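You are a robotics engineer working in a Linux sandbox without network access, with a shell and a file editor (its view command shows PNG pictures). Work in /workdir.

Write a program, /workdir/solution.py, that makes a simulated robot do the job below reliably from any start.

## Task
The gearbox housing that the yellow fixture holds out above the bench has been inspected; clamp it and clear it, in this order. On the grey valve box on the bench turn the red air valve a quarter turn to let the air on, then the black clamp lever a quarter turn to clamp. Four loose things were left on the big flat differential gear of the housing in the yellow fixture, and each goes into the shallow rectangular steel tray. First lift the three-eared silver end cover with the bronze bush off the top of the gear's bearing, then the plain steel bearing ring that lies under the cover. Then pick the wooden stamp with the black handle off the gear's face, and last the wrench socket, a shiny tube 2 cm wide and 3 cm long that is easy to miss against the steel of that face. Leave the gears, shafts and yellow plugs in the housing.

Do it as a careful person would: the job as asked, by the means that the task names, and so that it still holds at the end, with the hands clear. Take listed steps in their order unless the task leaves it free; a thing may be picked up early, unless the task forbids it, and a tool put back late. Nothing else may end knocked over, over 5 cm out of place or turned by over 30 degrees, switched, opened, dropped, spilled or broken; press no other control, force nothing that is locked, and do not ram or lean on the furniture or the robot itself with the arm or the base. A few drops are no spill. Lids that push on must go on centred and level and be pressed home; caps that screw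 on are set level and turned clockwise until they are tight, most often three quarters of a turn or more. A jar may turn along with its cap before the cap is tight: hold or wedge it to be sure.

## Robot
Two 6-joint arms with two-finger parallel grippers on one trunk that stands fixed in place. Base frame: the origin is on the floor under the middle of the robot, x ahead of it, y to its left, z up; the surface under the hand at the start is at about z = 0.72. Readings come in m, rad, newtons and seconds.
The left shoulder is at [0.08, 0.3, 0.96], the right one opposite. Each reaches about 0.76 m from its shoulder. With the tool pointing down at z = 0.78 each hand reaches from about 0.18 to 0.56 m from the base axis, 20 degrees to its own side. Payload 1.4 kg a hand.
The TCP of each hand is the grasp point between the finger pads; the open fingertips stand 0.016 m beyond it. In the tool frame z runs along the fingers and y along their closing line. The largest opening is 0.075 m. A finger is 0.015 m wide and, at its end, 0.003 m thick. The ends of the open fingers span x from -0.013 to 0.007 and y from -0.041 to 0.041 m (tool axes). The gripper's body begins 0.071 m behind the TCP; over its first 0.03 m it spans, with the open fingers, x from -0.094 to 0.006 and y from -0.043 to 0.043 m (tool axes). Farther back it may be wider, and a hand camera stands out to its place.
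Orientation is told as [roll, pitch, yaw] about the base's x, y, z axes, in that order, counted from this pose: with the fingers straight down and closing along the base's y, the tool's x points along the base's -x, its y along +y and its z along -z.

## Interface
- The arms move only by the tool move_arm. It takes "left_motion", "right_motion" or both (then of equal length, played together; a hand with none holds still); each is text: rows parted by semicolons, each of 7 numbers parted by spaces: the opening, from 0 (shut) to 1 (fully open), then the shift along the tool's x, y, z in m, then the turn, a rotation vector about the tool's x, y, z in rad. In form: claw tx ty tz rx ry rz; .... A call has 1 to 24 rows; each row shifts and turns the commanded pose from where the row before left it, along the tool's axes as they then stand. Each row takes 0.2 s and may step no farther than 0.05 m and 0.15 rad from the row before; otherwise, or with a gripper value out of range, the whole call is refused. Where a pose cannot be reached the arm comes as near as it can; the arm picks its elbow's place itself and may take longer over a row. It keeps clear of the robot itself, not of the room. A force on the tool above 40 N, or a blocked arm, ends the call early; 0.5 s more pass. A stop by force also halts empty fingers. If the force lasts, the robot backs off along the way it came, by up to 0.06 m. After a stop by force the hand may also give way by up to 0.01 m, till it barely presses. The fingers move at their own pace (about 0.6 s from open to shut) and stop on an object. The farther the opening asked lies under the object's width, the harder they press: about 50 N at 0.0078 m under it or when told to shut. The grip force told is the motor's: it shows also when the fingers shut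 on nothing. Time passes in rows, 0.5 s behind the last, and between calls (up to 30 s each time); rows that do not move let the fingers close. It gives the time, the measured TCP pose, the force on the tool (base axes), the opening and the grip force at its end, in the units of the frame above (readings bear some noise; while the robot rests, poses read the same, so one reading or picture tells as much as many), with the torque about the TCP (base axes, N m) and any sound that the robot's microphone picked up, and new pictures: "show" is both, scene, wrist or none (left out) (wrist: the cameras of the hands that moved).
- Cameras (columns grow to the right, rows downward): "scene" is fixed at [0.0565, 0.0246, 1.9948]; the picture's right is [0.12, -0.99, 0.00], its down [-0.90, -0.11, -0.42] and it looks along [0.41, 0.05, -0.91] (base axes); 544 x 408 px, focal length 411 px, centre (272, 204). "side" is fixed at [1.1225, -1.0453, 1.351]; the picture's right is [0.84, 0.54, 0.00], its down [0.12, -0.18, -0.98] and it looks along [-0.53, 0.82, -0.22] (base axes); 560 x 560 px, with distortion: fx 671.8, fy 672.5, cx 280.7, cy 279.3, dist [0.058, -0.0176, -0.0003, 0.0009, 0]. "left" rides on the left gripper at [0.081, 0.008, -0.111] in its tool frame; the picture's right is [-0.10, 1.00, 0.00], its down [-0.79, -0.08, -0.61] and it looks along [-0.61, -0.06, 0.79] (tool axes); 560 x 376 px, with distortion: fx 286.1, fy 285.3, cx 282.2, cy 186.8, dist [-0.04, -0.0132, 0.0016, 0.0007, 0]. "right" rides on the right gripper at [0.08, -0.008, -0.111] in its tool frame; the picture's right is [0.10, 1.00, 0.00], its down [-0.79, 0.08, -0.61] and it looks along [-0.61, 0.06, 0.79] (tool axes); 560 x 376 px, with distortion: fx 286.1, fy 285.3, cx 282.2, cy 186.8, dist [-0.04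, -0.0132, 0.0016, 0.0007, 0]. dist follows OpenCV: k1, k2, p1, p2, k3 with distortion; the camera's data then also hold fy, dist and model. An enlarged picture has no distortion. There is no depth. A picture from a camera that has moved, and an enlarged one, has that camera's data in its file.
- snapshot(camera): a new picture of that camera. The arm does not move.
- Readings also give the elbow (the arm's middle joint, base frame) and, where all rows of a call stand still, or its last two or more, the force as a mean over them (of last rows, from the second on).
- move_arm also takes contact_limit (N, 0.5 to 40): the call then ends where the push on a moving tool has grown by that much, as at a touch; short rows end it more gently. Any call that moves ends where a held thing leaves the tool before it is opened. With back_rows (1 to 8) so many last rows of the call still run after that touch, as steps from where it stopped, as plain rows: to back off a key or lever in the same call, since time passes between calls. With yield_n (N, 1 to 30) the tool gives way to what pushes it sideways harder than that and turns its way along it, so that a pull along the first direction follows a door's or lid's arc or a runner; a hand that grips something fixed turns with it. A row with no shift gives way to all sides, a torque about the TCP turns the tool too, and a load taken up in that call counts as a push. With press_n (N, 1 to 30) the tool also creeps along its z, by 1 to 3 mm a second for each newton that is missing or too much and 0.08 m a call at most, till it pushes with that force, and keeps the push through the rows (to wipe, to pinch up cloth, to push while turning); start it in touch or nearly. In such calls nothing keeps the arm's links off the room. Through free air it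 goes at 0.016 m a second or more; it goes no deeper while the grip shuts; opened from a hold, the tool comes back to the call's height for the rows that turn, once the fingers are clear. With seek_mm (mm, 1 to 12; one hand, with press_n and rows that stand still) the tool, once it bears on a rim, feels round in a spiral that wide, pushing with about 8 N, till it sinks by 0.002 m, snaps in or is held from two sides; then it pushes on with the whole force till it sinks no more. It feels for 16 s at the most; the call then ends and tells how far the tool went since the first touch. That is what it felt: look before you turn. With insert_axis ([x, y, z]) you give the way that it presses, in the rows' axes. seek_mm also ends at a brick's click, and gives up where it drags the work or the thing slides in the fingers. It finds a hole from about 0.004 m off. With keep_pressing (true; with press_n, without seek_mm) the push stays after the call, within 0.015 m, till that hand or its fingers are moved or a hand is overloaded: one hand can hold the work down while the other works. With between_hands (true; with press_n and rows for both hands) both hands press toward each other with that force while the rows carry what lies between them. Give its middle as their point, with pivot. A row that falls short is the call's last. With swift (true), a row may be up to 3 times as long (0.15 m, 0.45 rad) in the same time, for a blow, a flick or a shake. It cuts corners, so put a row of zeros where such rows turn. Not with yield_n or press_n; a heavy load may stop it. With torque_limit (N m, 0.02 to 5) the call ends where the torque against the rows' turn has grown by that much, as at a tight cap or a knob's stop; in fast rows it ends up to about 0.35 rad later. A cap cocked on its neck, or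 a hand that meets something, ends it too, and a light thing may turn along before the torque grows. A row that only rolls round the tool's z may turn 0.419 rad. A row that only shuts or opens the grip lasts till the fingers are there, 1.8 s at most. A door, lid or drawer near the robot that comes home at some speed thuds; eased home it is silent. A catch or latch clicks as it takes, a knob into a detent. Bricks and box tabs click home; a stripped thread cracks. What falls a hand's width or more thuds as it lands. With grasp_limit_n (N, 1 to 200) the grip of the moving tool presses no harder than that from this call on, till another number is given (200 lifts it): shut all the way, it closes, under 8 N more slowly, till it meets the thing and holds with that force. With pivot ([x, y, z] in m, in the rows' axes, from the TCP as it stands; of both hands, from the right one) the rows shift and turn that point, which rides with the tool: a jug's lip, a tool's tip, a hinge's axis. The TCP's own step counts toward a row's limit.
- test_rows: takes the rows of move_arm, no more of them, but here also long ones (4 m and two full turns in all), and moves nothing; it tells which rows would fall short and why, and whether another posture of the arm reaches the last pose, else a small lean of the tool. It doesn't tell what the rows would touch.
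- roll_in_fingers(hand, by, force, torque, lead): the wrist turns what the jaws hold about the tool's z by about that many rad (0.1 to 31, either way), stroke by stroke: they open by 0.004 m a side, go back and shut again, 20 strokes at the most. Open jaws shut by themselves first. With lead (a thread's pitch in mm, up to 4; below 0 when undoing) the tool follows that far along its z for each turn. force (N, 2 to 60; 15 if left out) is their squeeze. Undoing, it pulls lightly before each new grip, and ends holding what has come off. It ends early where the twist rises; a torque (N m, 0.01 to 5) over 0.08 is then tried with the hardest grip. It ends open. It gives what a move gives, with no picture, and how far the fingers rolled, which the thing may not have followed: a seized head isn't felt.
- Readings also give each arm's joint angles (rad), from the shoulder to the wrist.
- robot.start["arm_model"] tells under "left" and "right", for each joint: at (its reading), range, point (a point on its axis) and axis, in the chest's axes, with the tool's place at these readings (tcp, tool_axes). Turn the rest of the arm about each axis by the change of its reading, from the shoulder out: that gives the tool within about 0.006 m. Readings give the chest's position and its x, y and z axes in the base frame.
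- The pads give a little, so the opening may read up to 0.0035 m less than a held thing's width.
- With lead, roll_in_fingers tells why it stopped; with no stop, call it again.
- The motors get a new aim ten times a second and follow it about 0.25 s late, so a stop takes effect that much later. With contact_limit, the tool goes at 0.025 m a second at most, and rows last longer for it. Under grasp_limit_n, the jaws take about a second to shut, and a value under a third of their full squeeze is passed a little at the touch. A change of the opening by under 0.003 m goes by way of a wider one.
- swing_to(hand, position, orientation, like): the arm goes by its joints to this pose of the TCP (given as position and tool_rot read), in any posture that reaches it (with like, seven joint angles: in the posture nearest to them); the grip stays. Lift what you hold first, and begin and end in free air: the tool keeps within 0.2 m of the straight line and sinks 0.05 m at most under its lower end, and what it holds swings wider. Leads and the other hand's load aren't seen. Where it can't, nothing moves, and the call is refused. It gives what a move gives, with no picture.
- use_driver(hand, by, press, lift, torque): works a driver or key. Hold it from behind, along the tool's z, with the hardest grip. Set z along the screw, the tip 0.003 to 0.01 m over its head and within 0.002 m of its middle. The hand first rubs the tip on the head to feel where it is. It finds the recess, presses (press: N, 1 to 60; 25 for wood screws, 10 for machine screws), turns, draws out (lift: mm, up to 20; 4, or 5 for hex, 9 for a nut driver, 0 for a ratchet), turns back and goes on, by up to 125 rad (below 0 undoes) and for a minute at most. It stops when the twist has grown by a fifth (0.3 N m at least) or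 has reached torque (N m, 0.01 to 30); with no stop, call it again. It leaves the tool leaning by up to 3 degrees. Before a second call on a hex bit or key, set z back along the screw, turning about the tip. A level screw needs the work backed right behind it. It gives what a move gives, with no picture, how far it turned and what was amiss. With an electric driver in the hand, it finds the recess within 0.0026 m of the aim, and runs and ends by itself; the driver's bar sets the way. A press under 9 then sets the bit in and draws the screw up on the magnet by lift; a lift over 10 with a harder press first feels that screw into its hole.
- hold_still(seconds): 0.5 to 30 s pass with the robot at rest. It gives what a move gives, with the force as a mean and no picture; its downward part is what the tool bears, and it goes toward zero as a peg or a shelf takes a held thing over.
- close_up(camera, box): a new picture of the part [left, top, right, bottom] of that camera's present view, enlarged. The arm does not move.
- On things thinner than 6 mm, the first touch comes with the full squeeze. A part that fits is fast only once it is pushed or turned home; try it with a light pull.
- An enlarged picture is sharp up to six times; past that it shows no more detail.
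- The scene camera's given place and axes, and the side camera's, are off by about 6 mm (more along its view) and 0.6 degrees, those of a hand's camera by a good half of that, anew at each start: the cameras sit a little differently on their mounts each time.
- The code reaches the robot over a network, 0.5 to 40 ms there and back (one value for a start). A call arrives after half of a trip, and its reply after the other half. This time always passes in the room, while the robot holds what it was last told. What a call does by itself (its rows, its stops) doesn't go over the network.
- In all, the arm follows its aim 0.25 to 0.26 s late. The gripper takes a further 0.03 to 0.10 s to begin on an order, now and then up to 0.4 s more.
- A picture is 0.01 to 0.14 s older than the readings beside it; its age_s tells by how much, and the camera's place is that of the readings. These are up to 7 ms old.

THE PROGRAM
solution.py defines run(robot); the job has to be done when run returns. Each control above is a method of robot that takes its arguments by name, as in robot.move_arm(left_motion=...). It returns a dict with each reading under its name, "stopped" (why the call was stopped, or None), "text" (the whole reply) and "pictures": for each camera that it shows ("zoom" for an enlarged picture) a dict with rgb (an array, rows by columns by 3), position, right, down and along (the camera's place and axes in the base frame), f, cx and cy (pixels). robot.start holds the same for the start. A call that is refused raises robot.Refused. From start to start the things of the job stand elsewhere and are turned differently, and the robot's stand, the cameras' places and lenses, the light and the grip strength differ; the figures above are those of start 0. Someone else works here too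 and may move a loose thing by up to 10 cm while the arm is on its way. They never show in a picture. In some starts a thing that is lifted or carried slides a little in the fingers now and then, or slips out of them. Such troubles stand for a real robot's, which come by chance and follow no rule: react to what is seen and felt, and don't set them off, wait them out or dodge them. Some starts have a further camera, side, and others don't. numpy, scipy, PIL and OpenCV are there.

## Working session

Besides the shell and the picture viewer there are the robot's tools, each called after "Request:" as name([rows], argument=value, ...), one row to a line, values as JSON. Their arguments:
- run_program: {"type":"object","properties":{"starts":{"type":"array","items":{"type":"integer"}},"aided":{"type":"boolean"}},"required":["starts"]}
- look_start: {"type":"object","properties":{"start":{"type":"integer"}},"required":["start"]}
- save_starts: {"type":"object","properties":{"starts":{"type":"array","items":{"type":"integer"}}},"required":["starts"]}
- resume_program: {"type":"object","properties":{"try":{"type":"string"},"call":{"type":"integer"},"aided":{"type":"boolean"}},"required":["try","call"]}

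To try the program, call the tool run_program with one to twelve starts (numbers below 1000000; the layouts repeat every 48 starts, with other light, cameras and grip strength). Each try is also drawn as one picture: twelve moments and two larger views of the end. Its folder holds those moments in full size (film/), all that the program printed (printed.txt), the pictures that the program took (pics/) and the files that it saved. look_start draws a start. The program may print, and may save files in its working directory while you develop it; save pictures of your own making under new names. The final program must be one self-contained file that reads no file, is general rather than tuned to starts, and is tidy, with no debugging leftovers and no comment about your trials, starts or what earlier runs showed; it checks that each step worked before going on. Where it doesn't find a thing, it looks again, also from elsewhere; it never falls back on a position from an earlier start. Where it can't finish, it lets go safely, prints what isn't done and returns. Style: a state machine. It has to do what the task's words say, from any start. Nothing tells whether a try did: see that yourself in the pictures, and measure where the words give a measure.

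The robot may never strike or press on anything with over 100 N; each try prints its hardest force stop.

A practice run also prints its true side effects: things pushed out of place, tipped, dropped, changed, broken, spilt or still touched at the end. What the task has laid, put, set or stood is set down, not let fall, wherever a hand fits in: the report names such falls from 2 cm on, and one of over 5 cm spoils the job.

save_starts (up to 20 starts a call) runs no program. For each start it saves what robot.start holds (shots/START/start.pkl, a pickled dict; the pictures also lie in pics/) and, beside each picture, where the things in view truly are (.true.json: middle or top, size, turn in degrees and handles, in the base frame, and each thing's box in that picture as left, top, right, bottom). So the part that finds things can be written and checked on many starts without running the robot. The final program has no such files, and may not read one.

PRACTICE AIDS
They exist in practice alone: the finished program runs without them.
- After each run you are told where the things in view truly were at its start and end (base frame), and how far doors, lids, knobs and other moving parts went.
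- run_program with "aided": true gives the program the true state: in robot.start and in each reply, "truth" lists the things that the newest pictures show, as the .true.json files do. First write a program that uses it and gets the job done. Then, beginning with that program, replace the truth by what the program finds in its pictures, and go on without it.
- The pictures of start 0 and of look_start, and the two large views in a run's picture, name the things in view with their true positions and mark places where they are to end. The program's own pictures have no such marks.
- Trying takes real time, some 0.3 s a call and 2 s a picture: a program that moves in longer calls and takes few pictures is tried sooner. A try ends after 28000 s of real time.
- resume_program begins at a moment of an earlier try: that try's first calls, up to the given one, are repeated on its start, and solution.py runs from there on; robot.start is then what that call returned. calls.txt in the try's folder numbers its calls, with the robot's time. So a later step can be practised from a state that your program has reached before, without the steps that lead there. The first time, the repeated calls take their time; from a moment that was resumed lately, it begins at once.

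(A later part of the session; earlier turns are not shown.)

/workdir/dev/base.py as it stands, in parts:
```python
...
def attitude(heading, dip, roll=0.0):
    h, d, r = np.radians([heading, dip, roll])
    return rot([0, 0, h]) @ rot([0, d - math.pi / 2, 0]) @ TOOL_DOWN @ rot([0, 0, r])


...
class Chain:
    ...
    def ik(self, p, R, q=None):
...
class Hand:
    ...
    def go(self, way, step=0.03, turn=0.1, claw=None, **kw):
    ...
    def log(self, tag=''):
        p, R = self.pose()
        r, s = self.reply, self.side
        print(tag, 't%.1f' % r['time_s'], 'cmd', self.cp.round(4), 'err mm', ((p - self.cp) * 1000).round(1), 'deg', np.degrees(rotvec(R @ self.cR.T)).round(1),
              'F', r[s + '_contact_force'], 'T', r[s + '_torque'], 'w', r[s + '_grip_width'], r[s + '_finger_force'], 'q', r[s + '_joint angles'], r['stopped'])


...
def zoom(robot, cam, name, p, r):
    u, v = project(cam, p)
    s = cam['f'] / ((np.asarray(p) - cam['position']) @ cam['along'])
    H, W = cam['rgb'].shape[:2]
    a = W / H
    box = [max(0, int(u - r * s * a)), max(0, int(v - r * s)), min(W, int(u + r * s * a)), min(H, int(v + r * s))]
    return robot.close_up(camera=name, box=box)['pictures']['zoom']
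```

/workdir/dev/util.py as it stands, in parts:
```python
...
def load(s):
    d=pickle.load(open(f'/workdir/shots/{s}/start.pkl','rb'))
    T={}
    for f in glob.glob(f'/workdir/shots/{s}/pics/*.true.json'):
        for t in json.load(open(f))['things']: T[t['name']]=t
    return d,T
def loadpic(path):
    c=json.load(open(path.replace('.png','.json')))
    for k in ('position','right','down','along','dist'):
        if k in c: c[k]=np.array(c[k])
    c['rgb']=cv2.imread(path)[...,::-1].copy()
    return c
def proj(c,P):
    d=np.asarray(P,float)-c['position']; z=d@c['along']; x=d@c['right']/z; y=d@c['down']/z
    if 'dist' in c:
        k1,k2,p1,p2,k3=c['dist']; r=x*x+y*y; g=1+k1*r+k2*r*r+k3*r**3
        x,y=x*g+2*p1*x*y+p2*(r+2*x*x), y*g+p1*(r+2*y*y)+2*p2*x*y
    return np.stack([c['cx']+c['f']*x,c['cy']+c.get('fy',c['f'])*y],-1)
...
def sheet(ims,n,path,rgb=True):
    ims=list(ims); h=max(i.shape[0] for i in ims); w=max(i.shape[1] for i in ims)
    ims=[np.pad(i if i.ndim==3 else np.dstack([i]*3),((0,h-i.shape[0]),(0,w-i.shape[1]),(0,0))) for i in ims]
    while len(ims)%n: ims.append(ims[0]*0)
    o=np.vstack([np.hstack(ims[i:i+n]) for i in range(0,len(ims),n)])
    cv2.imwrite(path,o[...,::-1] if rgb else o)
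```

View /tmp/v/a.png

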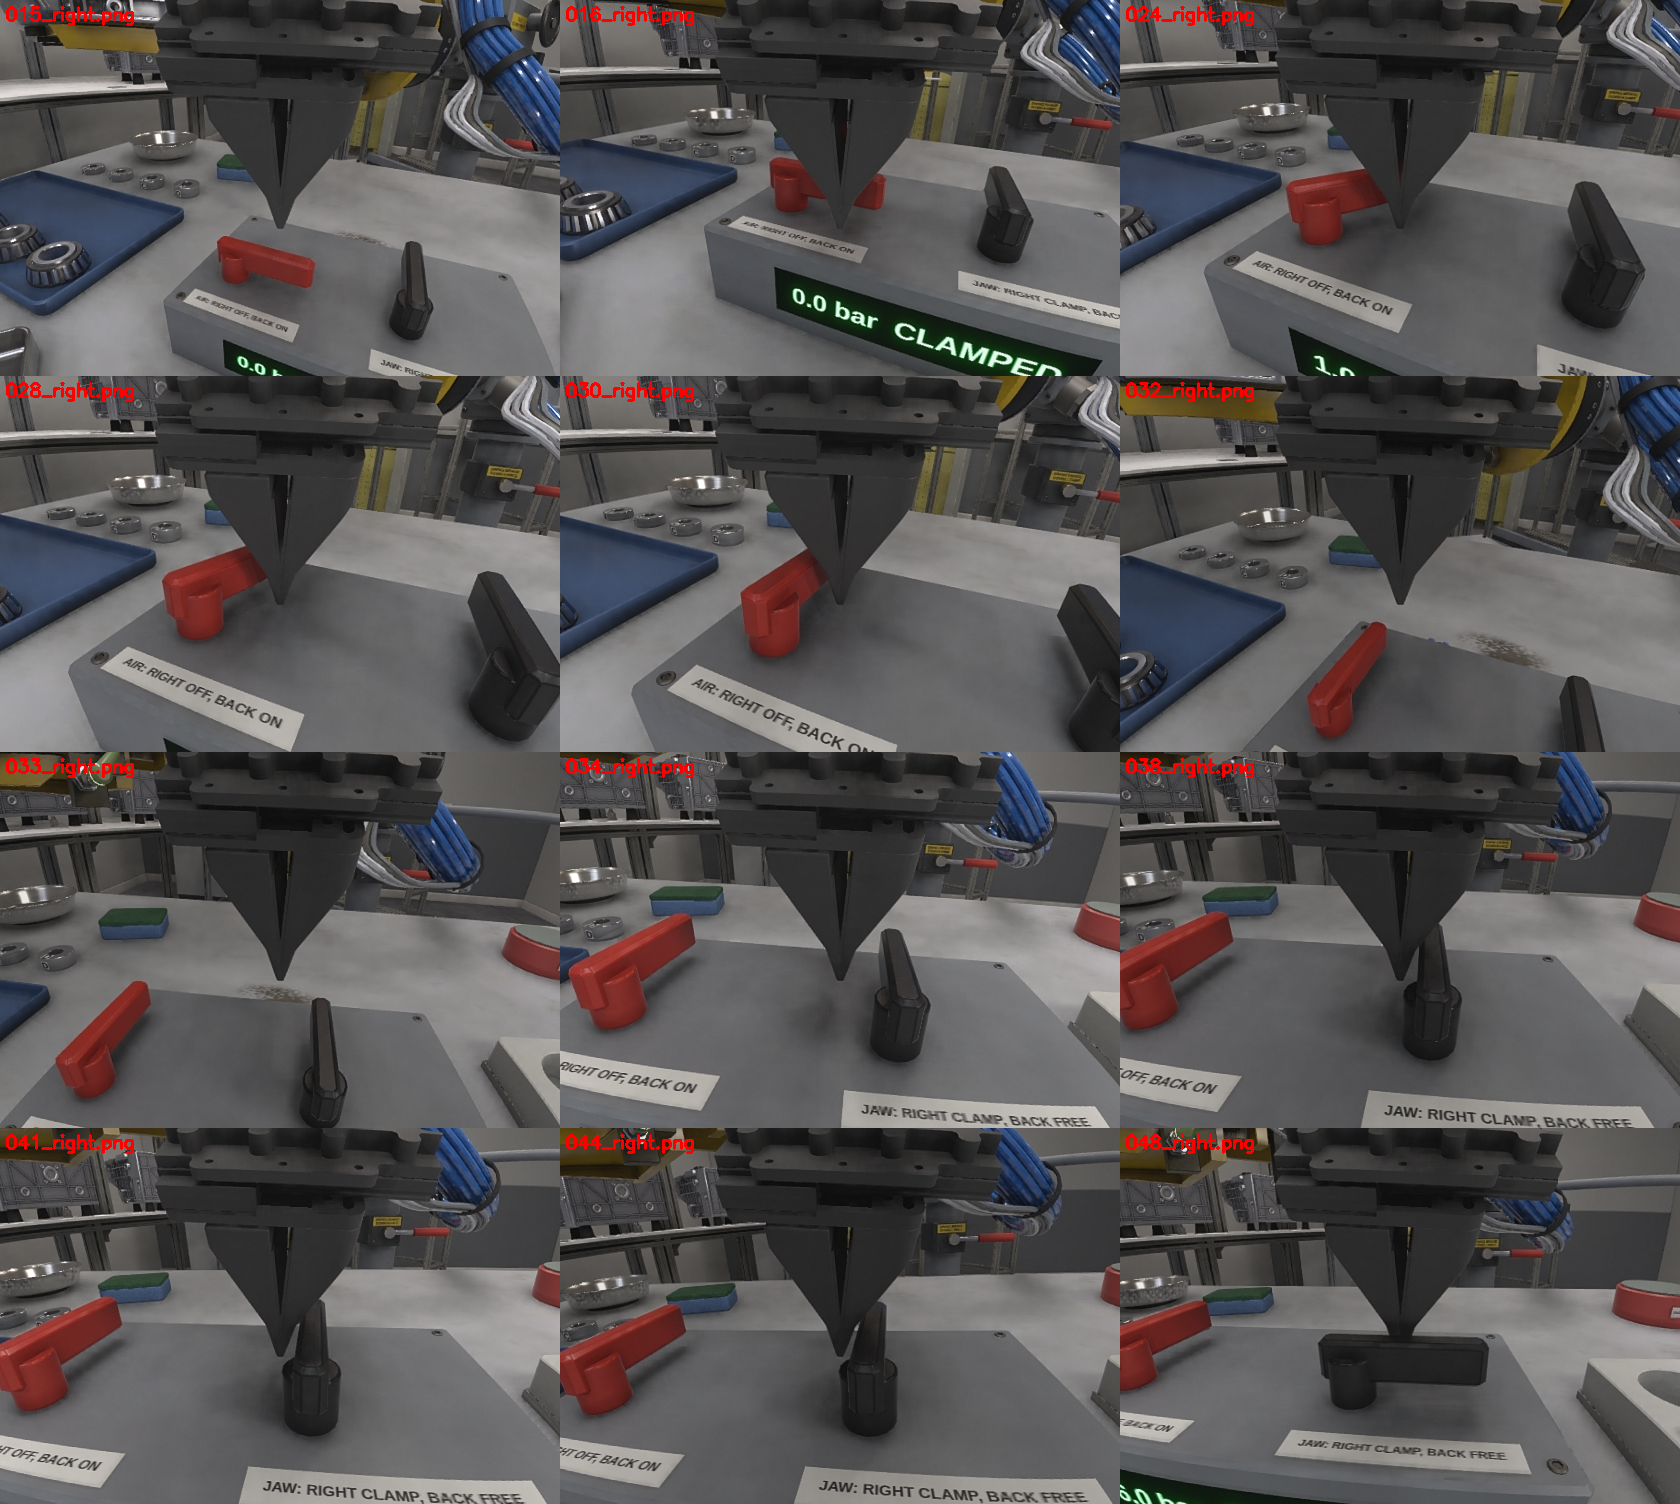

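View /tmp/v/b.png

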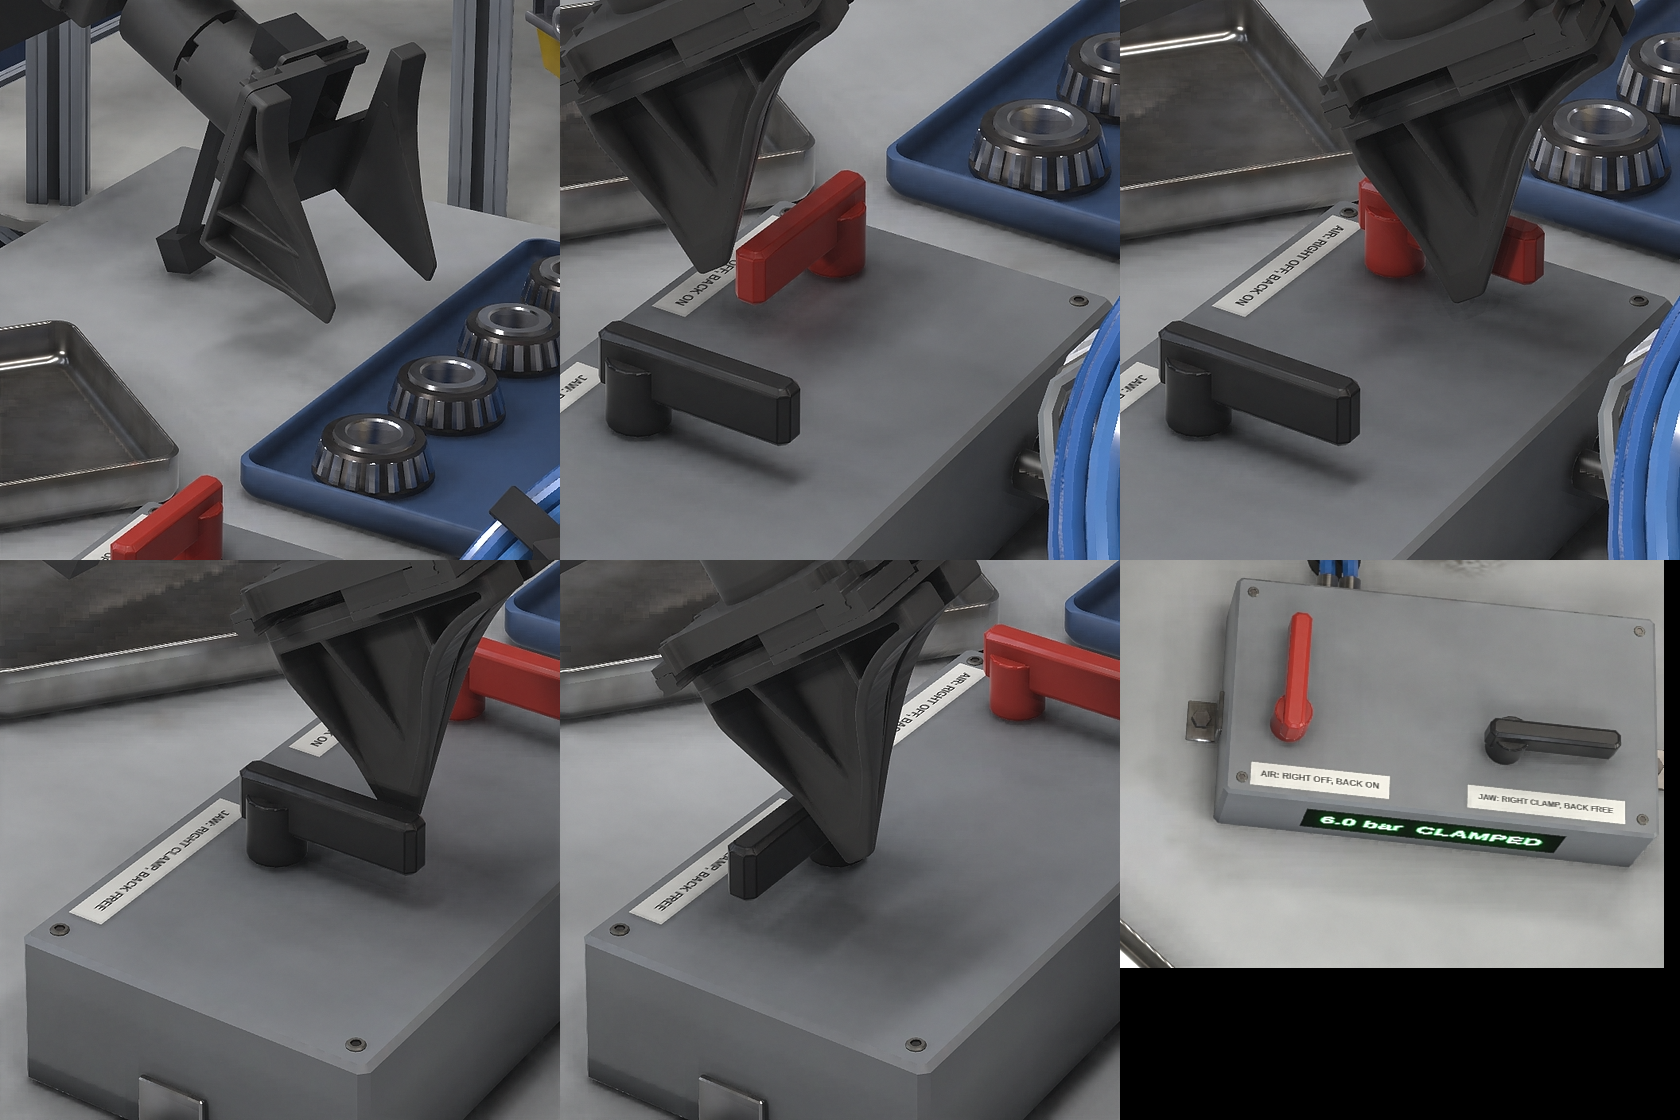

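```bash
cd /workdir/dev; cat > e3.py <<'E'
def run(robot):
    np.set_printoptions(suppress=True, linewidth=200)
    T={t['name']:t for t in robot.start['truth']}
    P=robot.start['pictures']
    L=Hand(robot,'left')
    g=np.array(T['bearing outer ring']['centre'])
    zoom(robot,P['scene'],'scene',g+[0,0,-0.04],0.13)
    zoom(robot,P['scene'],'scene',T['steel drip tray']['centre'],0.17)
    zoom(robot,P['scene'],'scene',np.array(T['red air valve']['pivot'])+[0.02,-0.07,0],0.13)
    way=[([0.25,0.29,0.92],attitude(0,85)),([0.26,0.29,1.1],attitude(0,55)),([0.30,0.29,1.24],attitude(0,40))]
    L.go(way); L.log('a')
    for h,back,z,dip in ((-15,0.19,1.27,22),(-25,0.12,1.26,16),(-25,0.07,1.255,8)):
        d=np.array([math.cos(math.radians(h)),math.sin(math.radians(h)),0])
        p=g-d*back; p[2]=z
        print(L.chain.ik(p,attitude(h,dip)))
        r=L.go([(p,attitude(h,dip))],show='wrist'); L.log('b')
        c=r['pictures']['left']
        zoom(robot,c,'left',g+[0,0,-0.01],0.09)
    L.go([([0.30,0.29,1.24],attitude(0,40)),([0.26,0.25,1.1],attitude(0,55))])
    t=np.array(T['steel drip tray']['centre'])
    h=math.degrees(math.atan2(t[1]-0.3,t[0]-0.06)); d=np.array([math.cos(math.radians(h)),math.sin(math.radians(h)),0])
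    for back,z,dip in ((0.06,0.87,62),(0.0,0.80,52)):
        p=t-d*back; p[2]=z
        L.go([(p,attitude(h,dip))],show='both'); L.log('t')
E
cat base.py e3.py > ../solution.py
```

```text
(no output)
```

Request:
run_program(starts=[0,2,6,8,34], aided=true)

```text
start 0: the program ran to its end; ended at 15 s after 13 calls; force stops 0; side effects: none; picture: runs/009_start0/film.png
truly, at the start (base frame, m): red air valve middle [0.58, -0.146, 0.794], turned to 0.0 degrees (shut 0.0, open 90.0); black clamp lever middle [0.596, -0.255, 0.794], turned to 90.0 degrees (shut 0.0, open 90.0); bearing end cover middle [0.63, 0.246, 1.227], turned -90.0 degrees; steel drip tray middle [0.365, -0.03, 0.732], turned -38.0 degrees; bearing outer ring middle [0.627, 0.249, 1.209], turned -90.0 degrees; inspection stamp middle [0.558, 0.208, 1.195], turned -59.0 degrees; socket middle [0.565, 0.29, 1.175], turned -90.0 degrees; taper roller bearing middle [0.56, 0.31, 0.735], turned -90.0 degrees; taper roller bearing middle [0.56, 0.23, 0.735], turned -60.0 degrees; taper roller bearing middle [0.56, 0.15, 0.735], turned -30.0 degrees; blue parts tray middle [0.61, 0.19, 0.729], turned -90.0 degrees; plugs drawer middle [0.386, -0.07, 0.597], slid to 0.0 (shut 0.0, open 0.36); taper roller bearing middle [0.56, 0.07, 0.735], turned 0.0 degrees; bolts drawer middle [0.386, -0.57, 0.597], slid to 0.0 (shut 0.0, open 0.36); differential gear middle [0.627, 0.249, 1.111], turned -39.0 degrees; gauge plunger middle [0.64, -0.63, 0.801], slid to -0.0 (shut 0.0, open 0.037)
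truly, at the end (base frame, m): red air valve middle [0.58, -0.146, 0.794], turned to 0.0 degrees (shut 0.0, open 90.0); black clamp lever middle [0.596, -0.255, 0.794], turned to 90.0 degrees (shut 0.0, open 90.0); bearing end cover middle [0.63, 0.246, 1.227], turned -90.0 degrees; steel drip tray middle [0.365, -0.03, 0.732], turned -38.0 degrees; bearing outer ring middle [0.627, 0.249, 1.209], turned -90.0 degrees; inspection stamp middle [0.558, 0.208, 1.195], turned -59.0 degrees; socket middle [0.565, 0.29, 1.175], turned -90.0 degrees; plugs drawer middle [0.386, -0.07, 0.597], slid to 0.0 (shut 0.0, open 0.36); taper roller bearing middle [0.56, 0.07, 0.735], turned 0.0 degrees; taper roller bearing middle [0.56, 0.15, 0.735], turned -30.0 degrees; taper roller bearing middle [0.56, 0.23, 0.735], turned -60.0 degrees; blue parts tray middle [0.61, 0.19, 0.729], turned -90.0 degrees; taper roller bearing middle [0.56, 0.31, 0.735], turned -90.0 degrees; bolts drawer middle [0.386, -0.57, 0.597], slid to 0.0 (shut 0.0, open 0.36); gauge plunger middle [0.64, -0.63, 0.801], slid to -0.0 (shut 0.0, open 0.037); steel spacer middle [0.78, 0.075, 0.729], turned -92.0 degrees
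truly, parts that move: red air valve turns from 0 (shut) to 90 (open) degrees: 0 at the start, 0 to 0 on the way, 0 at the end; black clamp lever turns from 0 (shut) to 90 (open) degrees: 90 at the start, 90 to 90 on the way, 90 at the end; plugs drawer slides from 0 (shut) to 360 (open) mm: 0 at the start, 0 to 0 on the way, 0 at the end; bolts drawer slides from 0 (shut) to 360 (open) mm: 0 at the start, 0 to 0 on the way, 0 at the end; gauge plunger slides from 0 (shut) to 37 (open) mm: -0 at the start, -0 to -0 on the way, -0 at the end; bronze bush slides from 0 (shut) to 11 (open) mm: 0 at the start, 0 to 0 on the way, 0 at the end; gauge lifting lever turns from 0 (shut) to 60 (open) degrees: -0 at the start, -0 to -0 on the way, -0 at the end
a t3.7 cmd [0.3  0.29 1.24] err mm [-1.   0.5 -0.7] deg [-0.2 -0.2  0.4] F [-1.6, -1.0, -7.3] T [-0.02, -0.12, 0.02] w 0.0754 0.1 q [0.07, -0.276, 0.0, 1.08, 1.463, 1.627, 0.051] None
[-0.13332848 -0.04787642  1.0694009   0.96182507  1.20597326 -0.15496195]
b t5.3 cmd [0.4435 0.2982 1.27  ] err mm [-4.1 -1.1 -1.9] deg [-0.   0.6  0.2] F [-0.9, 0.7, -0.5] T [0.02, 0.11, 0.08] w 0.0754 0.0 q [-0.129, -0.058, 0.0, 1.077, 0.976, 1.213, -0.152] None
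[-0.18863108  0.14836415  1.01734518  0.74486019  0.97363004 -0.19625946]
b t6.5 cmd [0.5182 0.2997 1.26  ] err mm [-3.2 -1.3 -2.7] deg [-0.2  0.6  0.3] F [-3.2, 0.0, -4.7] T [-0.06, 0.14, 0.05] w 0.0754 0.1 q [-0.187, 0.136, 0.0, 1.035, 0.749, 0.981, -0.192] None
[-0.12542456  0.16981197  1.17388235  0.39158476  1.01527606 -0.08735487]
b t7.5 cmd [0.5636 0.2786 1.255 ] err mm [-4.5  1.   7.4] deg [ 0.3 -0.7  0.1] F [-0.6, 0.5, 2.3] T [0.04, 0.11, -0.07] w 0.0754 0.2 q [-0.129, 0.157, 0.0, 1.166, 0.403, 1.016, -0.093] None
t t14.0 cmd [0.3243 0.0141 0.87  ] err mm [-1.9  3.6  0.4] deg [0.3 0.2 0.8] F [-4.1, 4.8, -0.1] T [0.08, 0.06, 0.0] w 0.0754 0.0 q [0.824, 0.257, 0.0, 2.012, 0.393, 1.578, 0.01] None
t t15.3 cmd [ 0.365 -0.03   0.8  ] err mm [0.5 0.5 3.6] deg [-0.1 -0.1  0.4] F [-2.8, 1.8, 2.1] T [0.02, 0.06, 0.0] w 0.0754 0.1 q [0.824, 0.513, 0.0, 2.037, -0.073, 1.574, 0.003] None

start 2: the program ran to its end; ended at 17 s after 13 calls; force stops 0; side effects: none; picture: runs/009_start2/film.png
truly, at the start (base frame, m): red air valve middle [0.63, -0.146, 0.794], turned to 0.0 degrees (shut 0.0, open 90.0); black clamp lever middle [0.646, -0.255, 0.794], turned to 90.0 degrees (shut 0.0, open 90.0); bearing end cover middle [0.68, 0.246, 1.227], turned -90.0 degrees; steel drip tray middle [0.371, -0.115, 0.732], turned 87.0 degrees; bearing outer ring middle [0.677, 0.249, 1.209], turned -90.0 degrees; inspection stamp middle [0.608, 0.208, 1.195], turned -59.0 degrees; socket middle [0.615, 0.29, 1.175], turned -90.0 degrees; taper roller bearing middle [0.61, 0.31, 0.735], turned -90.0 degrees; taper roller bearing middle [0.61, 0.23, 0.735], turned -60.0 degrees; taper roller bearing middle [0.61, 0.15, 0.735], turned -30.0 degrees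; blue parts tray middle [0.66, 0.19, 0.729], turned -90.0 degrees; taper roller bearing middle [0.61, 0.07, 0.735], turned 0.0 degrees; differential gear middle [0.677, 0.249, 1.111], turned -39.0 degrees; plugs drawer middle [0.436, -0.07, 0.597], slid to 0.0 (shut 0.0, open 0.36); bolts drawer middle [0.436, -0.57, 0.597], slid to 0.0 (shut 0.0, open 0.36); short-pinion output shaft middle [0.732, 0.135, 1.082], turned -22.0 degrees
truly, at the end (base frame, m): red air valve middle [0.63, -0.146, 0.794], turned to 0.0 degrees (shut 0.0, open 90.0); black clamp lever middle [0.646, -0.255, 0.794], turned to 90.0 degrees (shut 0.0, open 90.0); bearing end cover middle [0.68, 0.246, 1.227], turned -90.0 degrees; steel drip tray middle [0.371, -0.115, 0.732], turned 87.0 degrees; bearing outer ring middle [0.677, 0.249, 1.209], turned -90.0 degrees; inspection stamp middle [0.608, 0.208, 1.195], turned -59.0 degrees; socket middle [0.615, 0.29, 1.175], turned -90.0 degrees; plugs drawer middle [0.436, -0.07, 0.597], slid to 0.0 (shut 0.0, open 0.36); taper roller bearing middle [0.61, 0.07, 0.735], turned 0.0 degrees; taper roller bearing middle [0.61, 0.15, 0.735], turned -30.0 degrees; bolts drawer middle [0.436, -0.57, 0.597], slid to 0.0 (shut 0.0, open 0.36); taper roller bearing middle [0.61, 0.23, 0.735], turned -60.0 degrees; blue parts tray middle [0.66, 0.19, 0.729], turned -90.0 degrees; gauge power key middle [0.678, -0.63, 0.855], slid to -0.0 (shut 0.0, open 0.002)
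truly, parts that move: red air valve turns from 0 (shut) to 90 (open) degrees: 0 at the start, 0 to 0 on the way, 0 at the end; black clamp lever turns from 0 (shut) to 90 (open) degrees: 90 at the start, 90 to 90 on the way, 90 at the end; plugs drawer slides from 0 (shut) to 360 (open) mm: 0 at the start, 0 to 0 on the way, 0 at the end; bolts drawer slides from 0 (shut) to 360 (open) mm: 0 at the start, 0 to 0 on the way, 0 at the end; bronze bush slides from 0 (shut) to 11 (open) mm: 0 at the start, 0 to 0 on the way, 0 at the end; gauge power key slides from 0 (shut) to 2 (open) mm: -0 at the start, -0 to -0 on the way, -0 at the end
a t4.3 cmd [0.3  0.29 1.24] err mm [-0.9  0.5 -0.8] deg [-0.3 -0.1 -0.2] F [-0.6, 0.6, -1.5] T [-0.07, 0.02, 0.01] w 0.0749 0.2 q [0.061, -0.276, 0.0, 1.082, 1.463, 1.613, 0.042] None
[-0.11156534  0.14780485  0.86192852  0.97024216  1.22573418 -0.1455846 ]
b t6.2 cmd [0.4935 0.2982 1.27  ] err mm [-2.9 -1.2 -3.6] deg [-0.   0.3  0.2] F [1.3, 0.3, 1.6] T [-0.01, 0.07, 0.01] w 0.0749 0.1 q [-0.108, 0.126, 0.0, 0.902, 0.956, 1.234, -0.143] None
[-0.16432126  0.39752371  0.67983256  0.82786065  0.99649507 -0.18664292]
b t7.5 cmd [0.5682 0.2997 1.26  ] err mm [-1.2 -1.4 -1.6] deg [-0.1 -0.1  0.1] F [2.8, -0.5, 3.0] T [-0.03, 0.12, 0.05] w 0.0749 0.1 q [-0.161, 0.375, 0.0, 0.724, 0.805, 1.002, -0.183] None
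[-0.11060818  0.40363558  0.86203157  0.46813381  1.02982405 -0.08457031]
b t8.5 cmd [0.6136 0.2786 1.255 ] err mm [-4.2  0.7  5.6] deg [ 0.4 -0.8  0. ] F [-3.4, 0.7, -1.2] T [0.05, 0.02, -0.08] w 0.0749 0.1 q [-0.112, 0.386, 0.0, 0.874, 0.463, 1.031, -0.091] None
t t15.8 cmd [ 0.335 -0.067  0.87 ] err mm [1.6 2.  1.6] deg [-0.2 -0.2  0.6] F [-5.1, 6.1, 0.4] T [0.06, 0.09, 0.08] w 0.0749 0.2 q [0.923, 0.499, 0.0, 1.667, 0.482, 1.574, 0.005] None
t t17.2 cmd [ 0.371 -0.115  0.8  ] err mm [0.3 1.2 3. ] deg [ 0.1 -0.2  0.4] F [-0.4, 0.7, 2.7] T [0.09, 0.08, 0.04] w 0.0749 0.1 q [0.929, 0.719, 0.0, 1.676, 0.082, 1.578, 0.003] None

start 6: the program ran to its end; ended at 16 s after 13 calls; force stops 0; side effects: none; picture: runs/009_start6/film.png
truly, at the start (base frame, m): red air valve middle [0.58, -0.146, 0.794], turned to 0.0 degrees (shut 0.0, open 90.0); black clamp lever middle [0.596, -0.255, 0.794], turned to 90.0 degrees (shut 0.0, open 90.0); bearing end cover middle [0.63, 0.246, 1.227], turned -90.0 degrees; steel drip tray middle [0.414, -0.189, 0.732], turned 174.0 degrees; bearing outer ring middle [0.627, 0.249, 1.209], turned -90.0 degrees; inspection stamp middle [0.558, 0.208, 1.195], turned -59.0 degrees; socket middle [0.565, 0.29, 1.175], turned -90.0 degrees; taper roller bearing middle [0.56, 0.31, 0.735], turned -90.0 degrees; taper roller bearing middle [0.56, 0.23, 0.735], turned -60.0 degrees; taper roller bearing middle [0.56, 0.15, 0.735], turned -30.0 degrees; blue parts tray middle [0.61, 0.19, 0.729], turned -90.0 degrees; plugs drawer middle [0.386, -0.07, 0.597], slid to 0.0 (shut 0.0, open 0.36); taper roller bearing middle [0.56, 0.07, 0.735], turned 0.0 degrees; bolts drawer middle [0.386, -0.57, 0.597], slid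 to 0.0 (shut 0.0, open 0.36); differential gear middle [0.627, 0.249, 1.111], turned -39.0 degrees; gauge plunger middle [0.64, -0.63, 0.801], slid to -0.0 (shut 0.0, open 0.037)
truly, at the end (base frame, m): red air valve middle [0.58, -0.146, 0.794], turned to 0.0 degrees (shut 0.0, open 90.0); black clamp lever middle [0.596, -0.255, 0.794], turned to 90.0 degrees (shut 0.0, open 90.0); bearing end cover middle [0.63, 0.246, 1.227], turned -90.0 degrees; steel drip tray middle [0.414, -0.189, 0.732], turned 174.0 degrees; bearing outer ring middle [0.627, 0.249, 1.209], turned -90.0 degrees; inspection stamp middle [0.558, 0.208, 1.195], turned -59.0 degrees; socket middle [0.565, 0.29, 1.175], turned -90.0 degrees; plugs drawer middle [0.386, -0.07, 0.597], slid to 0.0 (shut 0.0, open 0.36); taper roller bearing middle [0.56, 0.07, 0.735], turned 0.0 degrees; taper roller bearing middle [0.56, 0.15, 0.735], turned -30.0 degrees; bolts drawer middle [0.386, -0.57, 0.597], slid to 0.0 (shut 0.0, open 0.36); blue parts tray middle [0.61, 0.19, 0.729], turned -90.0 degrees; gauge plunger middle [0.64, -0.63, 0.801], slid to -0.0 (shut 0.0, open 0.037); taper roller bearing middle [0.56, 0.23, 0.735], turned -60.0 degrees; steel spacer middle [0.78, 0.075, 0.729], turned -92.0 degrees; gauge lifting lever middle [0.645, -0.674, 0.858], turned to -0.0 degrees (shut 0.0, open 60.0)
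truly, parts that move: red air valve turns from 0 (shut) to 90 (open) degrees: 0 at the start, 0 to 0 on the way, 0 at the end; black clamp lever turns from 0 (shut) to 90 (open) degrees: 90 at the start, 90 to 90 on the way, 90 at the end; plugs drawer slides from 0 (shut) to 360 (open) mm: 0 at the start, 0 to 0 on the way, 0 at the end; bolts drawer slides from 0 (shut) to 360 (open) mm: 0 at the start, 0 to 0 on the way, 0 at the end; gauge plunger slides from 0 (shut) to 37 (open) mm: -0 at the start, -0 to -0 on the way, -0 at the end; bronze bush slides from 0 (shut) to 11 (open) mm: 0 at the start, 0 to 0 on the way, 0 at the end; gauge lifting lever turns from 0 (shut) to 60 (open) degrees: -0 at the start, -0 to -0 on the way, -0 at the end
a t3.7 cmd [0.3  0.29 1.24] err mm [-0.4  0.4 -1.4] deg [-0.4 -0.1 -0.1] F [-1.4, -0.2, -6.3] T [-0.03, -0.1, -0.03] w 0.0753 0.1 q [0.059, -0.278, 0.0, 1.087, 1.457, 1.609, 0.042] None
[-0.13453754 -0.04763884  1.06850785  0.96270201  1.20483196 -0.15545536]
b t5.2 cmd [0.4435 0.2982 1.27  ] err mm [-2.8 -1.7 -2.3] deg [-0.5  0.6  0.3] F [-3.2, -1.9, -6.0] T [-0.01, 0.06, 0.07] w 0.0753 0.1 q [-0.129, -0.056, 0.0, 1.079, 0.969, 1.211, -0.145] None
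[-0.18960655  0.14862671  1.01632512  0.74587823  0.97267501 -0.19664126]
b t6.3 cmd [0.5182 0.2997 1.26  ] err mm [-3.1 -0.9  0.4] deg [-0.2  0.2  0.1] F [-1.4, -1.2, 0.7] T [0.03, 0.12, 0.07] w 0.0753 0.0 q [-0.187, 0.136, 0.0, 1.028, 0.747, 0.977, -0.192] None
[-0.12631732  0.16992122  1.17308066  0.39241224  1.01436775 -0.08752046]
b t7.3 cmd [0.5636 0.2786 1.255 ] err mm [-1.6  2.2  3.2] deg [ 0.4 -0.4  0. ] F [-1.1, 1.7, 0.9] T [0.06, 0.07, -0.1] w 0.0753 0.1 q [-0.131, 0.166, 0.0, 1.168, 0.396, 1.011, -0.094] None
t t14.7 cmd [ 0.3788 -0.1404  0.87  ] err mm [4.3 1.1 6.9] deg [-0.5 -0.8  0.6] F [-1.2, 2.2, 0.2] T [-0.01, -0.05, 0.03] w 0.0753 0.0 q [0.939, 0.845, 0.0, 1.07, 0.724, 1.578, 0.0] None
t t16.1 cmd [ 0.414 -0.189  0.8  ] err mm [0.  3.  3.9] deg [0.3 0.1 0.4] F [-5.2, 8.0, 0.4] T [0.07, 0.01, -0.01] w 0.0753 0.2 q [0.941, 1.042, 0.0, 1.061, 0.382, 1.573, 0.002] None

start 8: the program ran to its end; ended at 16 s after 13 calls; force stops 0; side effects: none; picture: runs/009_start8/film.png
truly, at the start (base frame, m): red air valve middle [0.53, -0.146, 0.794], turned to 0.0 degrees (shut 0.0, open 90.0); black clamp lever middle [0.546, -0.255, 0.794], turned to 90.0 degrees (shut 0.0, open 90.0); bearing end cover middle [0.58, 0.246, 1.227], turned -90.0 degrees; steel drip tray middle [0.307, -0.179, 0.732], turned -163.0 degrees; bearing outer ring middle [0.577, 0.249, 1.209], turned -90.0 degrees; inspection stamp middle [0.508, 0.208, 1.195], turned -59.0 degrees; socket middle [0.515, 0.29, 1.175], turned -90.0 degrees; taper roller bearing middle [0.51, 0.31, 0.735], turned -90.0 degrees; taper roller bearing middle [0.51, 0.23, 0.735], turned -60.0 degrees; taper roller bearing middle [0.51, 0.15, 0.735], turned -30.0 degrees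; blue parts tray middle [0.56, 0.19, 0.729], turned -90.0 degrees; taper roller bearing middle [0.51, 0.07, 0.735], turned 0.0 degrees; differential gear middle [0.577, 0.249, 1.111], turned -39.0 degrees; plugs drawer middle [0.336, -0.07, 0.597], slid to 0.0 (shut 0.0, open 0.36); gauge plunger middle [0.59, -0.63, 0.801], slid to -0.0 (shut 0.0, open 0.037); bolts drawer middle [0.336, -0.57, 0.597], slid to 0.0 (shut 0.0, open 0.36)
truly, at the end (base frame, m): red air valve middle [0.53, -0.146, 0.794], turned to 0.0 degrees (shut 0.0, open 90.0); black clamp lever middle [0.546, -0.255, 0.794], turned to 90.0 degrees (shut 0.0, open 90.0); bearing end cover middle [0.58, 0.246, 1.227], turned -90.0 degrees; steel drip tray middle [0.307, -0.179, 0.732], turned -163.0 degrees; bearing outer ring middle [0.577, 0.249, 1.209], turned -90.0 degrees; inspection stamp middle [0.508, 0.208, 1.195], turned -59.0 degrees; socket middle [0.515, 0.29, 1.175], turned -90.0 degrees; plugs drawer middle [0.336, -0.07, 0.597], slid to 0.0 (shut 0.0, open 0.36); taper roller bearing middle [0.51, 0.07, 0.735], turned 0.0 degrees; taper roller bearing middle [0.51, 0.15, 0.735], turned -30.0 degrees; gauge plunger middle [0.59, -0.63, 0.801], slid to -0.0 (shut 0.0, open 0.037); bolts drawer middle [0.336, -0.57, 0.597], slid to 0.0 (shut 0.0, open 0.36); blue parts tray middle [0.56, 0.19, 0.729], turned -90.0 degrees; taper roller bearing middle [0.51, 0.23, 0.735], turned -60.0 degrees; gauge lifting lever middle [0.595, -0.674, 0.858], turned to -0.0 degrees (shut 0.0, open 60.0)
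truly, parts that move: red air valve turns from 0 (shut) to 90 (open) degrees: 0 at the start, 0 to 0 on the way, 0 at the end; black clamp lever turns from 0 (shut) to 90 (open) degrees: 90 at the start, 90 to 90 on the way, 90 at the end; plugs drawer slides from 0 (shut) to 360 (open) mm: 0 at the start, 0 to 0 on the way, 0 at the end; gauge plunger slides from 0 (shut) to 37 (open) mm: -0 at the start, -0 to -0 on the way, -0 at the end; bolts drawer slides from 0 (shut) to 360 (open) mm: 0 at the start, 0 to 0 on the way, 0 at the end; bronze bush slides from 0 (shut) to 11 (open) mm: 0 at the start, 0 to 0 on the way, 0 at the end; yellow clamp jaw slides from -3 (shut) to 40 (open) mm: 0.7 at the start, 0.7 to 0.7 on the way, 0.7 at the end; gauge lifting lever turns from 0 (shut) to 60 (open) degrees: -0 at the start, -0 to -0 on the way, -0 at the end
a t3.7 cmd [0.3  0.29 1.24] err mm [ 0.9  1.3 -1.3] deg [-0.3  0.1  0. ] F [-0.8, -0.4, -5.5] T [-0.03, -0.12, 0.0] w 0.0749 0.0 q [0.056, -0.269, 0.0, 1.077, 1.463, 1.611, 0.04] None
[-0.16713067 -0.21350189  1.20077509  1.00165507  1.1748834  -0.16969945]
b t5.3 cmd [0.3935 0.2982 1.27  ] err mm [-2.6 -0.5  2. ] deg [-0.1  0.1  0.4] F [0.8, -1.1, 4.8] T [-0.06, 0.13, 0.11] w 0.0749 0.1 q [-0.164, -0.215, 0.0, 1.189, 1.016, 1.183, -0.164] None
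[-0.22284876 -0.04381997  1.22007085  0.74258433  0.94125023 -0.21044248]
b t6.5 cmd [0.4682 0.2997 1.26  ] err mm [-2.2 -1.2 -1.4] deg [-0.1  0.1  0.3] F [-4.4, -2.8, -7.0] T [-0.05, 0.02, 0.08] w 0.0749 0.0 q [-0.218, -0.059, 0.0, 1.241, 0.733, 0.949, -0.206] None
[-0.14614152 -0.02625852  1.38579461  0.37804457  0.99467287 -0.0914563 ]
b t7.5 cmd [0.5136 0.2786 1.255 ] err mm [-4.5  1.1  4.4] deg [ 0.1 -0.7 -0. ] F [-0.1, 0.0, 0.8] T [0.03, 0.06, -0.11] w 0.0749 0.0 q [-0.152, -0.042, 0.0, 1.393, 0.375, 0.99, -0.093] None
t t14.4 cmd [ 0.2795 -0.1257  0.87  ] err mm [3.2 2.8 4.5] deg [-0.5 -0.4  0.5] F [-3.9, 6.5, 0.3] T [0.01, -0.04, 0.08] w 0.0749 0.0 q [1.086, 0.565, 0.0, 1.553, 0.524, 1.573, -0.002] None
t t15.8 cmd [ 0.307 -0.179  0.8  ] err mm [1.9 5.2 2.7] deg [ 0.6 -0.1  0.2] F [-0.6, 2.4, 1.3] T [0.12, 0.01, 0.01] w 0.0749 0.0 q [1.089, 0.784, 0.0, 1.557, 0.148, 1.574, -0.005] None

start 34: the program ran to its end; ended at 16 s after 13 calls; force stops 0; side effects: none; picture: runs/009_start34/film.png
truly, at the start (base frame, m): red air valve middle [0.58, -0.096, 0.794], turned to 0.0 degrees (shut 0.0, open 90.0); black clamp lever middle [0.596, -0.205, 0.794], turned to 90.0 degrees (shut 0.0, open 90.0); bearing end cover middle [0.63, 0.296, 1.227], turned -90.0 degrees; steel drip tray middle [0.376, -0.155, 0.732], turned -155.0 degrees; bearing outer ring middle [0.627, 0.299, 1.209], turned -90.0 degrees; inspection stamp middle [0.558, 0.258, 1.195], turned -59.0 degrees; socket middle [0.565, 0.34, 1.175], turned -90.0 degrees; taper roller bearing middle [0.56, 0.28, 0.735], turned -60.0 degrees; taper roller bearing middle [0.56, 0.36, 0.735], turned -90.0 degrees; taper roller bearing middle [0.56, 0.2, 0.735], turned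 -30.0 degrees; taper roller bearing middle [0.56, 0.12, 0.735], turned 0.0 degrees; blue parts tray middle [0.61, 0.24, 0.729], turned -90.0 degrees; gauge plunger middle [0.64, -0.58, 0.801], slid to -0.0 (shut 0.0, open 0.037); differential gear middle [0.627, 0.299, 1.111], turned -39.0 degrees; plugs drawer middle [0.386, -0.02, 0.597], slid to 0.0 (shut 0.0, open 0.36); short-pinion output shaft middle [0.682, 0.185, 1.082], turned -22.0 degrees
truly, at the end (base frame, m): red air valve middle [0.58, -0.096, 0.794], turned to 0.0 degrees (shut 0.0, open 90.0); black clamp lever middle [0.596, -0.205, 0.794], turned to 90.0 degrees (shut 0.0, open 90.0); bearing end cover middle [0.63, 0.296, 1.227], turned -90.0 degrees; steel drip tray middle [0.376, -0.155, 0.732], turned -155.0 degrees; bearing outer ring middle [0.627, 0.299, 1.209], turned -90.0 degrees; inspection stamp middle [0.558, 0.258, 1.195], turned -59.0 degrees; socket middle [0.565, 0.34, 1.175], turned -90.0 degrees; taper roller bearing middle [0.56, 0.12, 0.735], turned 0.0 degrees; gauge plunger middle [0.64, -0.58, 0.801], slid to -0.0 (shut 0.0, open 0.037); taper roller bearing middle [0.56, 0.2, 0.735], turned -30.0 degrees; gauge lifting lever middle [0.645, -0.624, 0.858], turned to -0.0 degrees (shut 0.0, open 60.0); blue parts tray middle [0.61, 0.24, 0.729], turned -90.0 degrees
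truly, parts that move: red air valve turns from 0 (shut) to 90 (open) degrees: 0 at the start, 0 to 0 on the way, 0 at the end; black clamp lever turns from 0 (shut) to 90 (open) degrees: 90 at the start, 90 to 90 on the way, 90 at the end; gauge plunger slides from 0 (shut) to 37 (open) mm: -0 at the start, -0 to -0 on the way, -0 at the end; plugs drawer slides from 0 (shut) to 360 (open) mm: 0 at the start, 0 to 0 on the way, 0 at the end; bronze bush slides from 0 (shut) to 11 (open) mm: 0 at the start, 0 to 0 on the way, 0 at the end; yellow clamp jaw slides from -3 (shut) to 40 (open) mm: 0.7 at the start, 0.7 to 0.7 on the way, 0.7 at the end; bolts drawer slides from 0 (shut) to 360 (open) mm: 0 at the start, 0 to 0 on the way, 0 at the end; gauge lifting lever turns from 0 (shut) to 60 (open) degrees: -0 at the start, -0 to -0 on the way, -0 at the end
a t3.7 cmd [0.3  0.29 1.24] err mm [-0.9  0.9  0.3] deg [-0.3 -0.3 -0.1] F [-1.6, -1.8, -5.8] T [0.01, -0.08, 0.03] w 0.075 0.0 q [0.059, -0.274, 0.0, 1.075, 1.464, 1.613, 0.04] None
[-0.322203    0.00942295  0.99777416  1.01461008  1.0341292  -0.24266309]
b t5.5 cmd [0.4435 0.3482 1.27  ] err mm [-2.8 -2.8  0.1] deg [-0.1  0.4  0.4] F [2.1, -0.6, 2.9] T [-0.06, 0.13, 0.11] w 0.075 0.0 q [-0.314, 0.002, 0.0, 1.0, 1.025, 1.047, -0.236] None
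[-0.33230403  0.22177174  0.91094145  0.81764251  0.83890825 -0.26045783]
b t6.7 cmd [0.5182 0.3497 1.26  ] err mm [-3.4 -2.1  2.7] deg [ 0.1 -0.1  0.3] F [-6.5, -3.6, -7.9] T [0.0, 0.04, 0.1] w 0.075 0.0 q [-0.33, 0.208, 0.0, 0.916, 0.822, 0.845, -0.258] None
[-0.25911986  0.21491502  1.11220538  0.42472585  0.88337224 -0.11558655]
b t7.7 cmd [0.5636 0.3286 1.255 ] err mm [-3.8 -1.3  5.8] deg [ 0.5 -0.4 -0.4] F [4.3, 2.1, 4.6] T [0.0, 0.11, -0.04] w 0.075 0.1 q [-0.26, 0.208, 0.0, 1.1, 0.44, 0.878, -0.124] None
t t14.7 cmd [ 0.3418 -0.1057  0.87  ] err mm [1.5 3.7 2.4] deg [-0.1 -0.4  0.6] F [-4.5, 7.0, -1.1] T [-0.04, -0.06, 0.04] w 0.075 0.1 q [0.96, 0.625, 0.0, 1.464, 0.559, 1.58, 0.003] None
t t16.1 cmd [ 0.376 -0.155  0.8  ] err mm [-2.1  5.2  1. ] deg [0.7 0.5 0.4] F [-1.8, 3.8, 0.9] T [0.07, 0.11, 0.03] w 0.075 0.0 q [0.963, 0.834, 0.0, 1.466, 0.192, 1.576, 0.005] None
```

```bash
cd /workdir/dev; cat >> util.py <<'E'
def circle(c,r,z,n=72):
    a=np.linspace(0,2*np.pi,n+1); return np.stack([c[0]+r*np.cos(a),c[1]+r*np.sin(a),a*0+z],-1)
def poly(im,c,P,col=(255,0,0),s=1):
    P=np.asarray(P); ok=(P-c['position'])@c['along']>0.02
    uv=(proj(c,P)*s-0.5)*16
    for i in range(len(P)-1):
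        if ok[i] and ok[i+1] and np.abs(uv[i:i+2]).max()<1e5: cv2.line(im,tuple(uv[i].astype(int)),tuple(uv[i+1].astype(int)),col,1,cv2.LINE_AA,4)
def rect(t,z,hx=.085,hy=.105):
    a=np.radians(t['yaw']); u=np.array([np.cos(a),np.sin(a),0]); v=np.array([-np.sin(a),np.cos(a),0]); c=np.array([*t['centre'][:2],z])
    K=[c+hx*i*u+hy*j*v for i,j in ((1,1),(1,-1),(-1,-1),(-1,1),(1,1))]
    return np.concatenate([np.linspace(K[i],K[i+1],10) for i in range(4)])
E
python3 -c "
from util import *
ims=[]
for s in (0,2,6,8,34):
    d,T=load(s); g=T['bearing outer ring']['centre']; cv=T['bearing end cover']['centre']
    f=sorted(glob.glob(f'../runs/009_start{s}/pics/*_zoom.png'))[3:]
    f=[f[0],f[2]]+sorted(glob.glob(f'../runs/009_start{s}/pics/*_left.png'))[-2:-1]
    for x in f:
        c=loadpic(x); im=c['rgb'].copy()
        for r,z in ((.0345,1.201),(.0345,1.217),(.0945,1.161)): poly(im,c,circle(g,r,z))
        poly(im,c,circle(cv,.0147,1.2485)); poly(im,c,circle(T['socket']['centre'],.011,1.189)); poly(im,c,rect(T['steel drip tray'],.745))
        ims.append(im[::-1,::-1])
sheet(ims,3,'/tmp/v/a.png')
"
```

```text
(no output)
```

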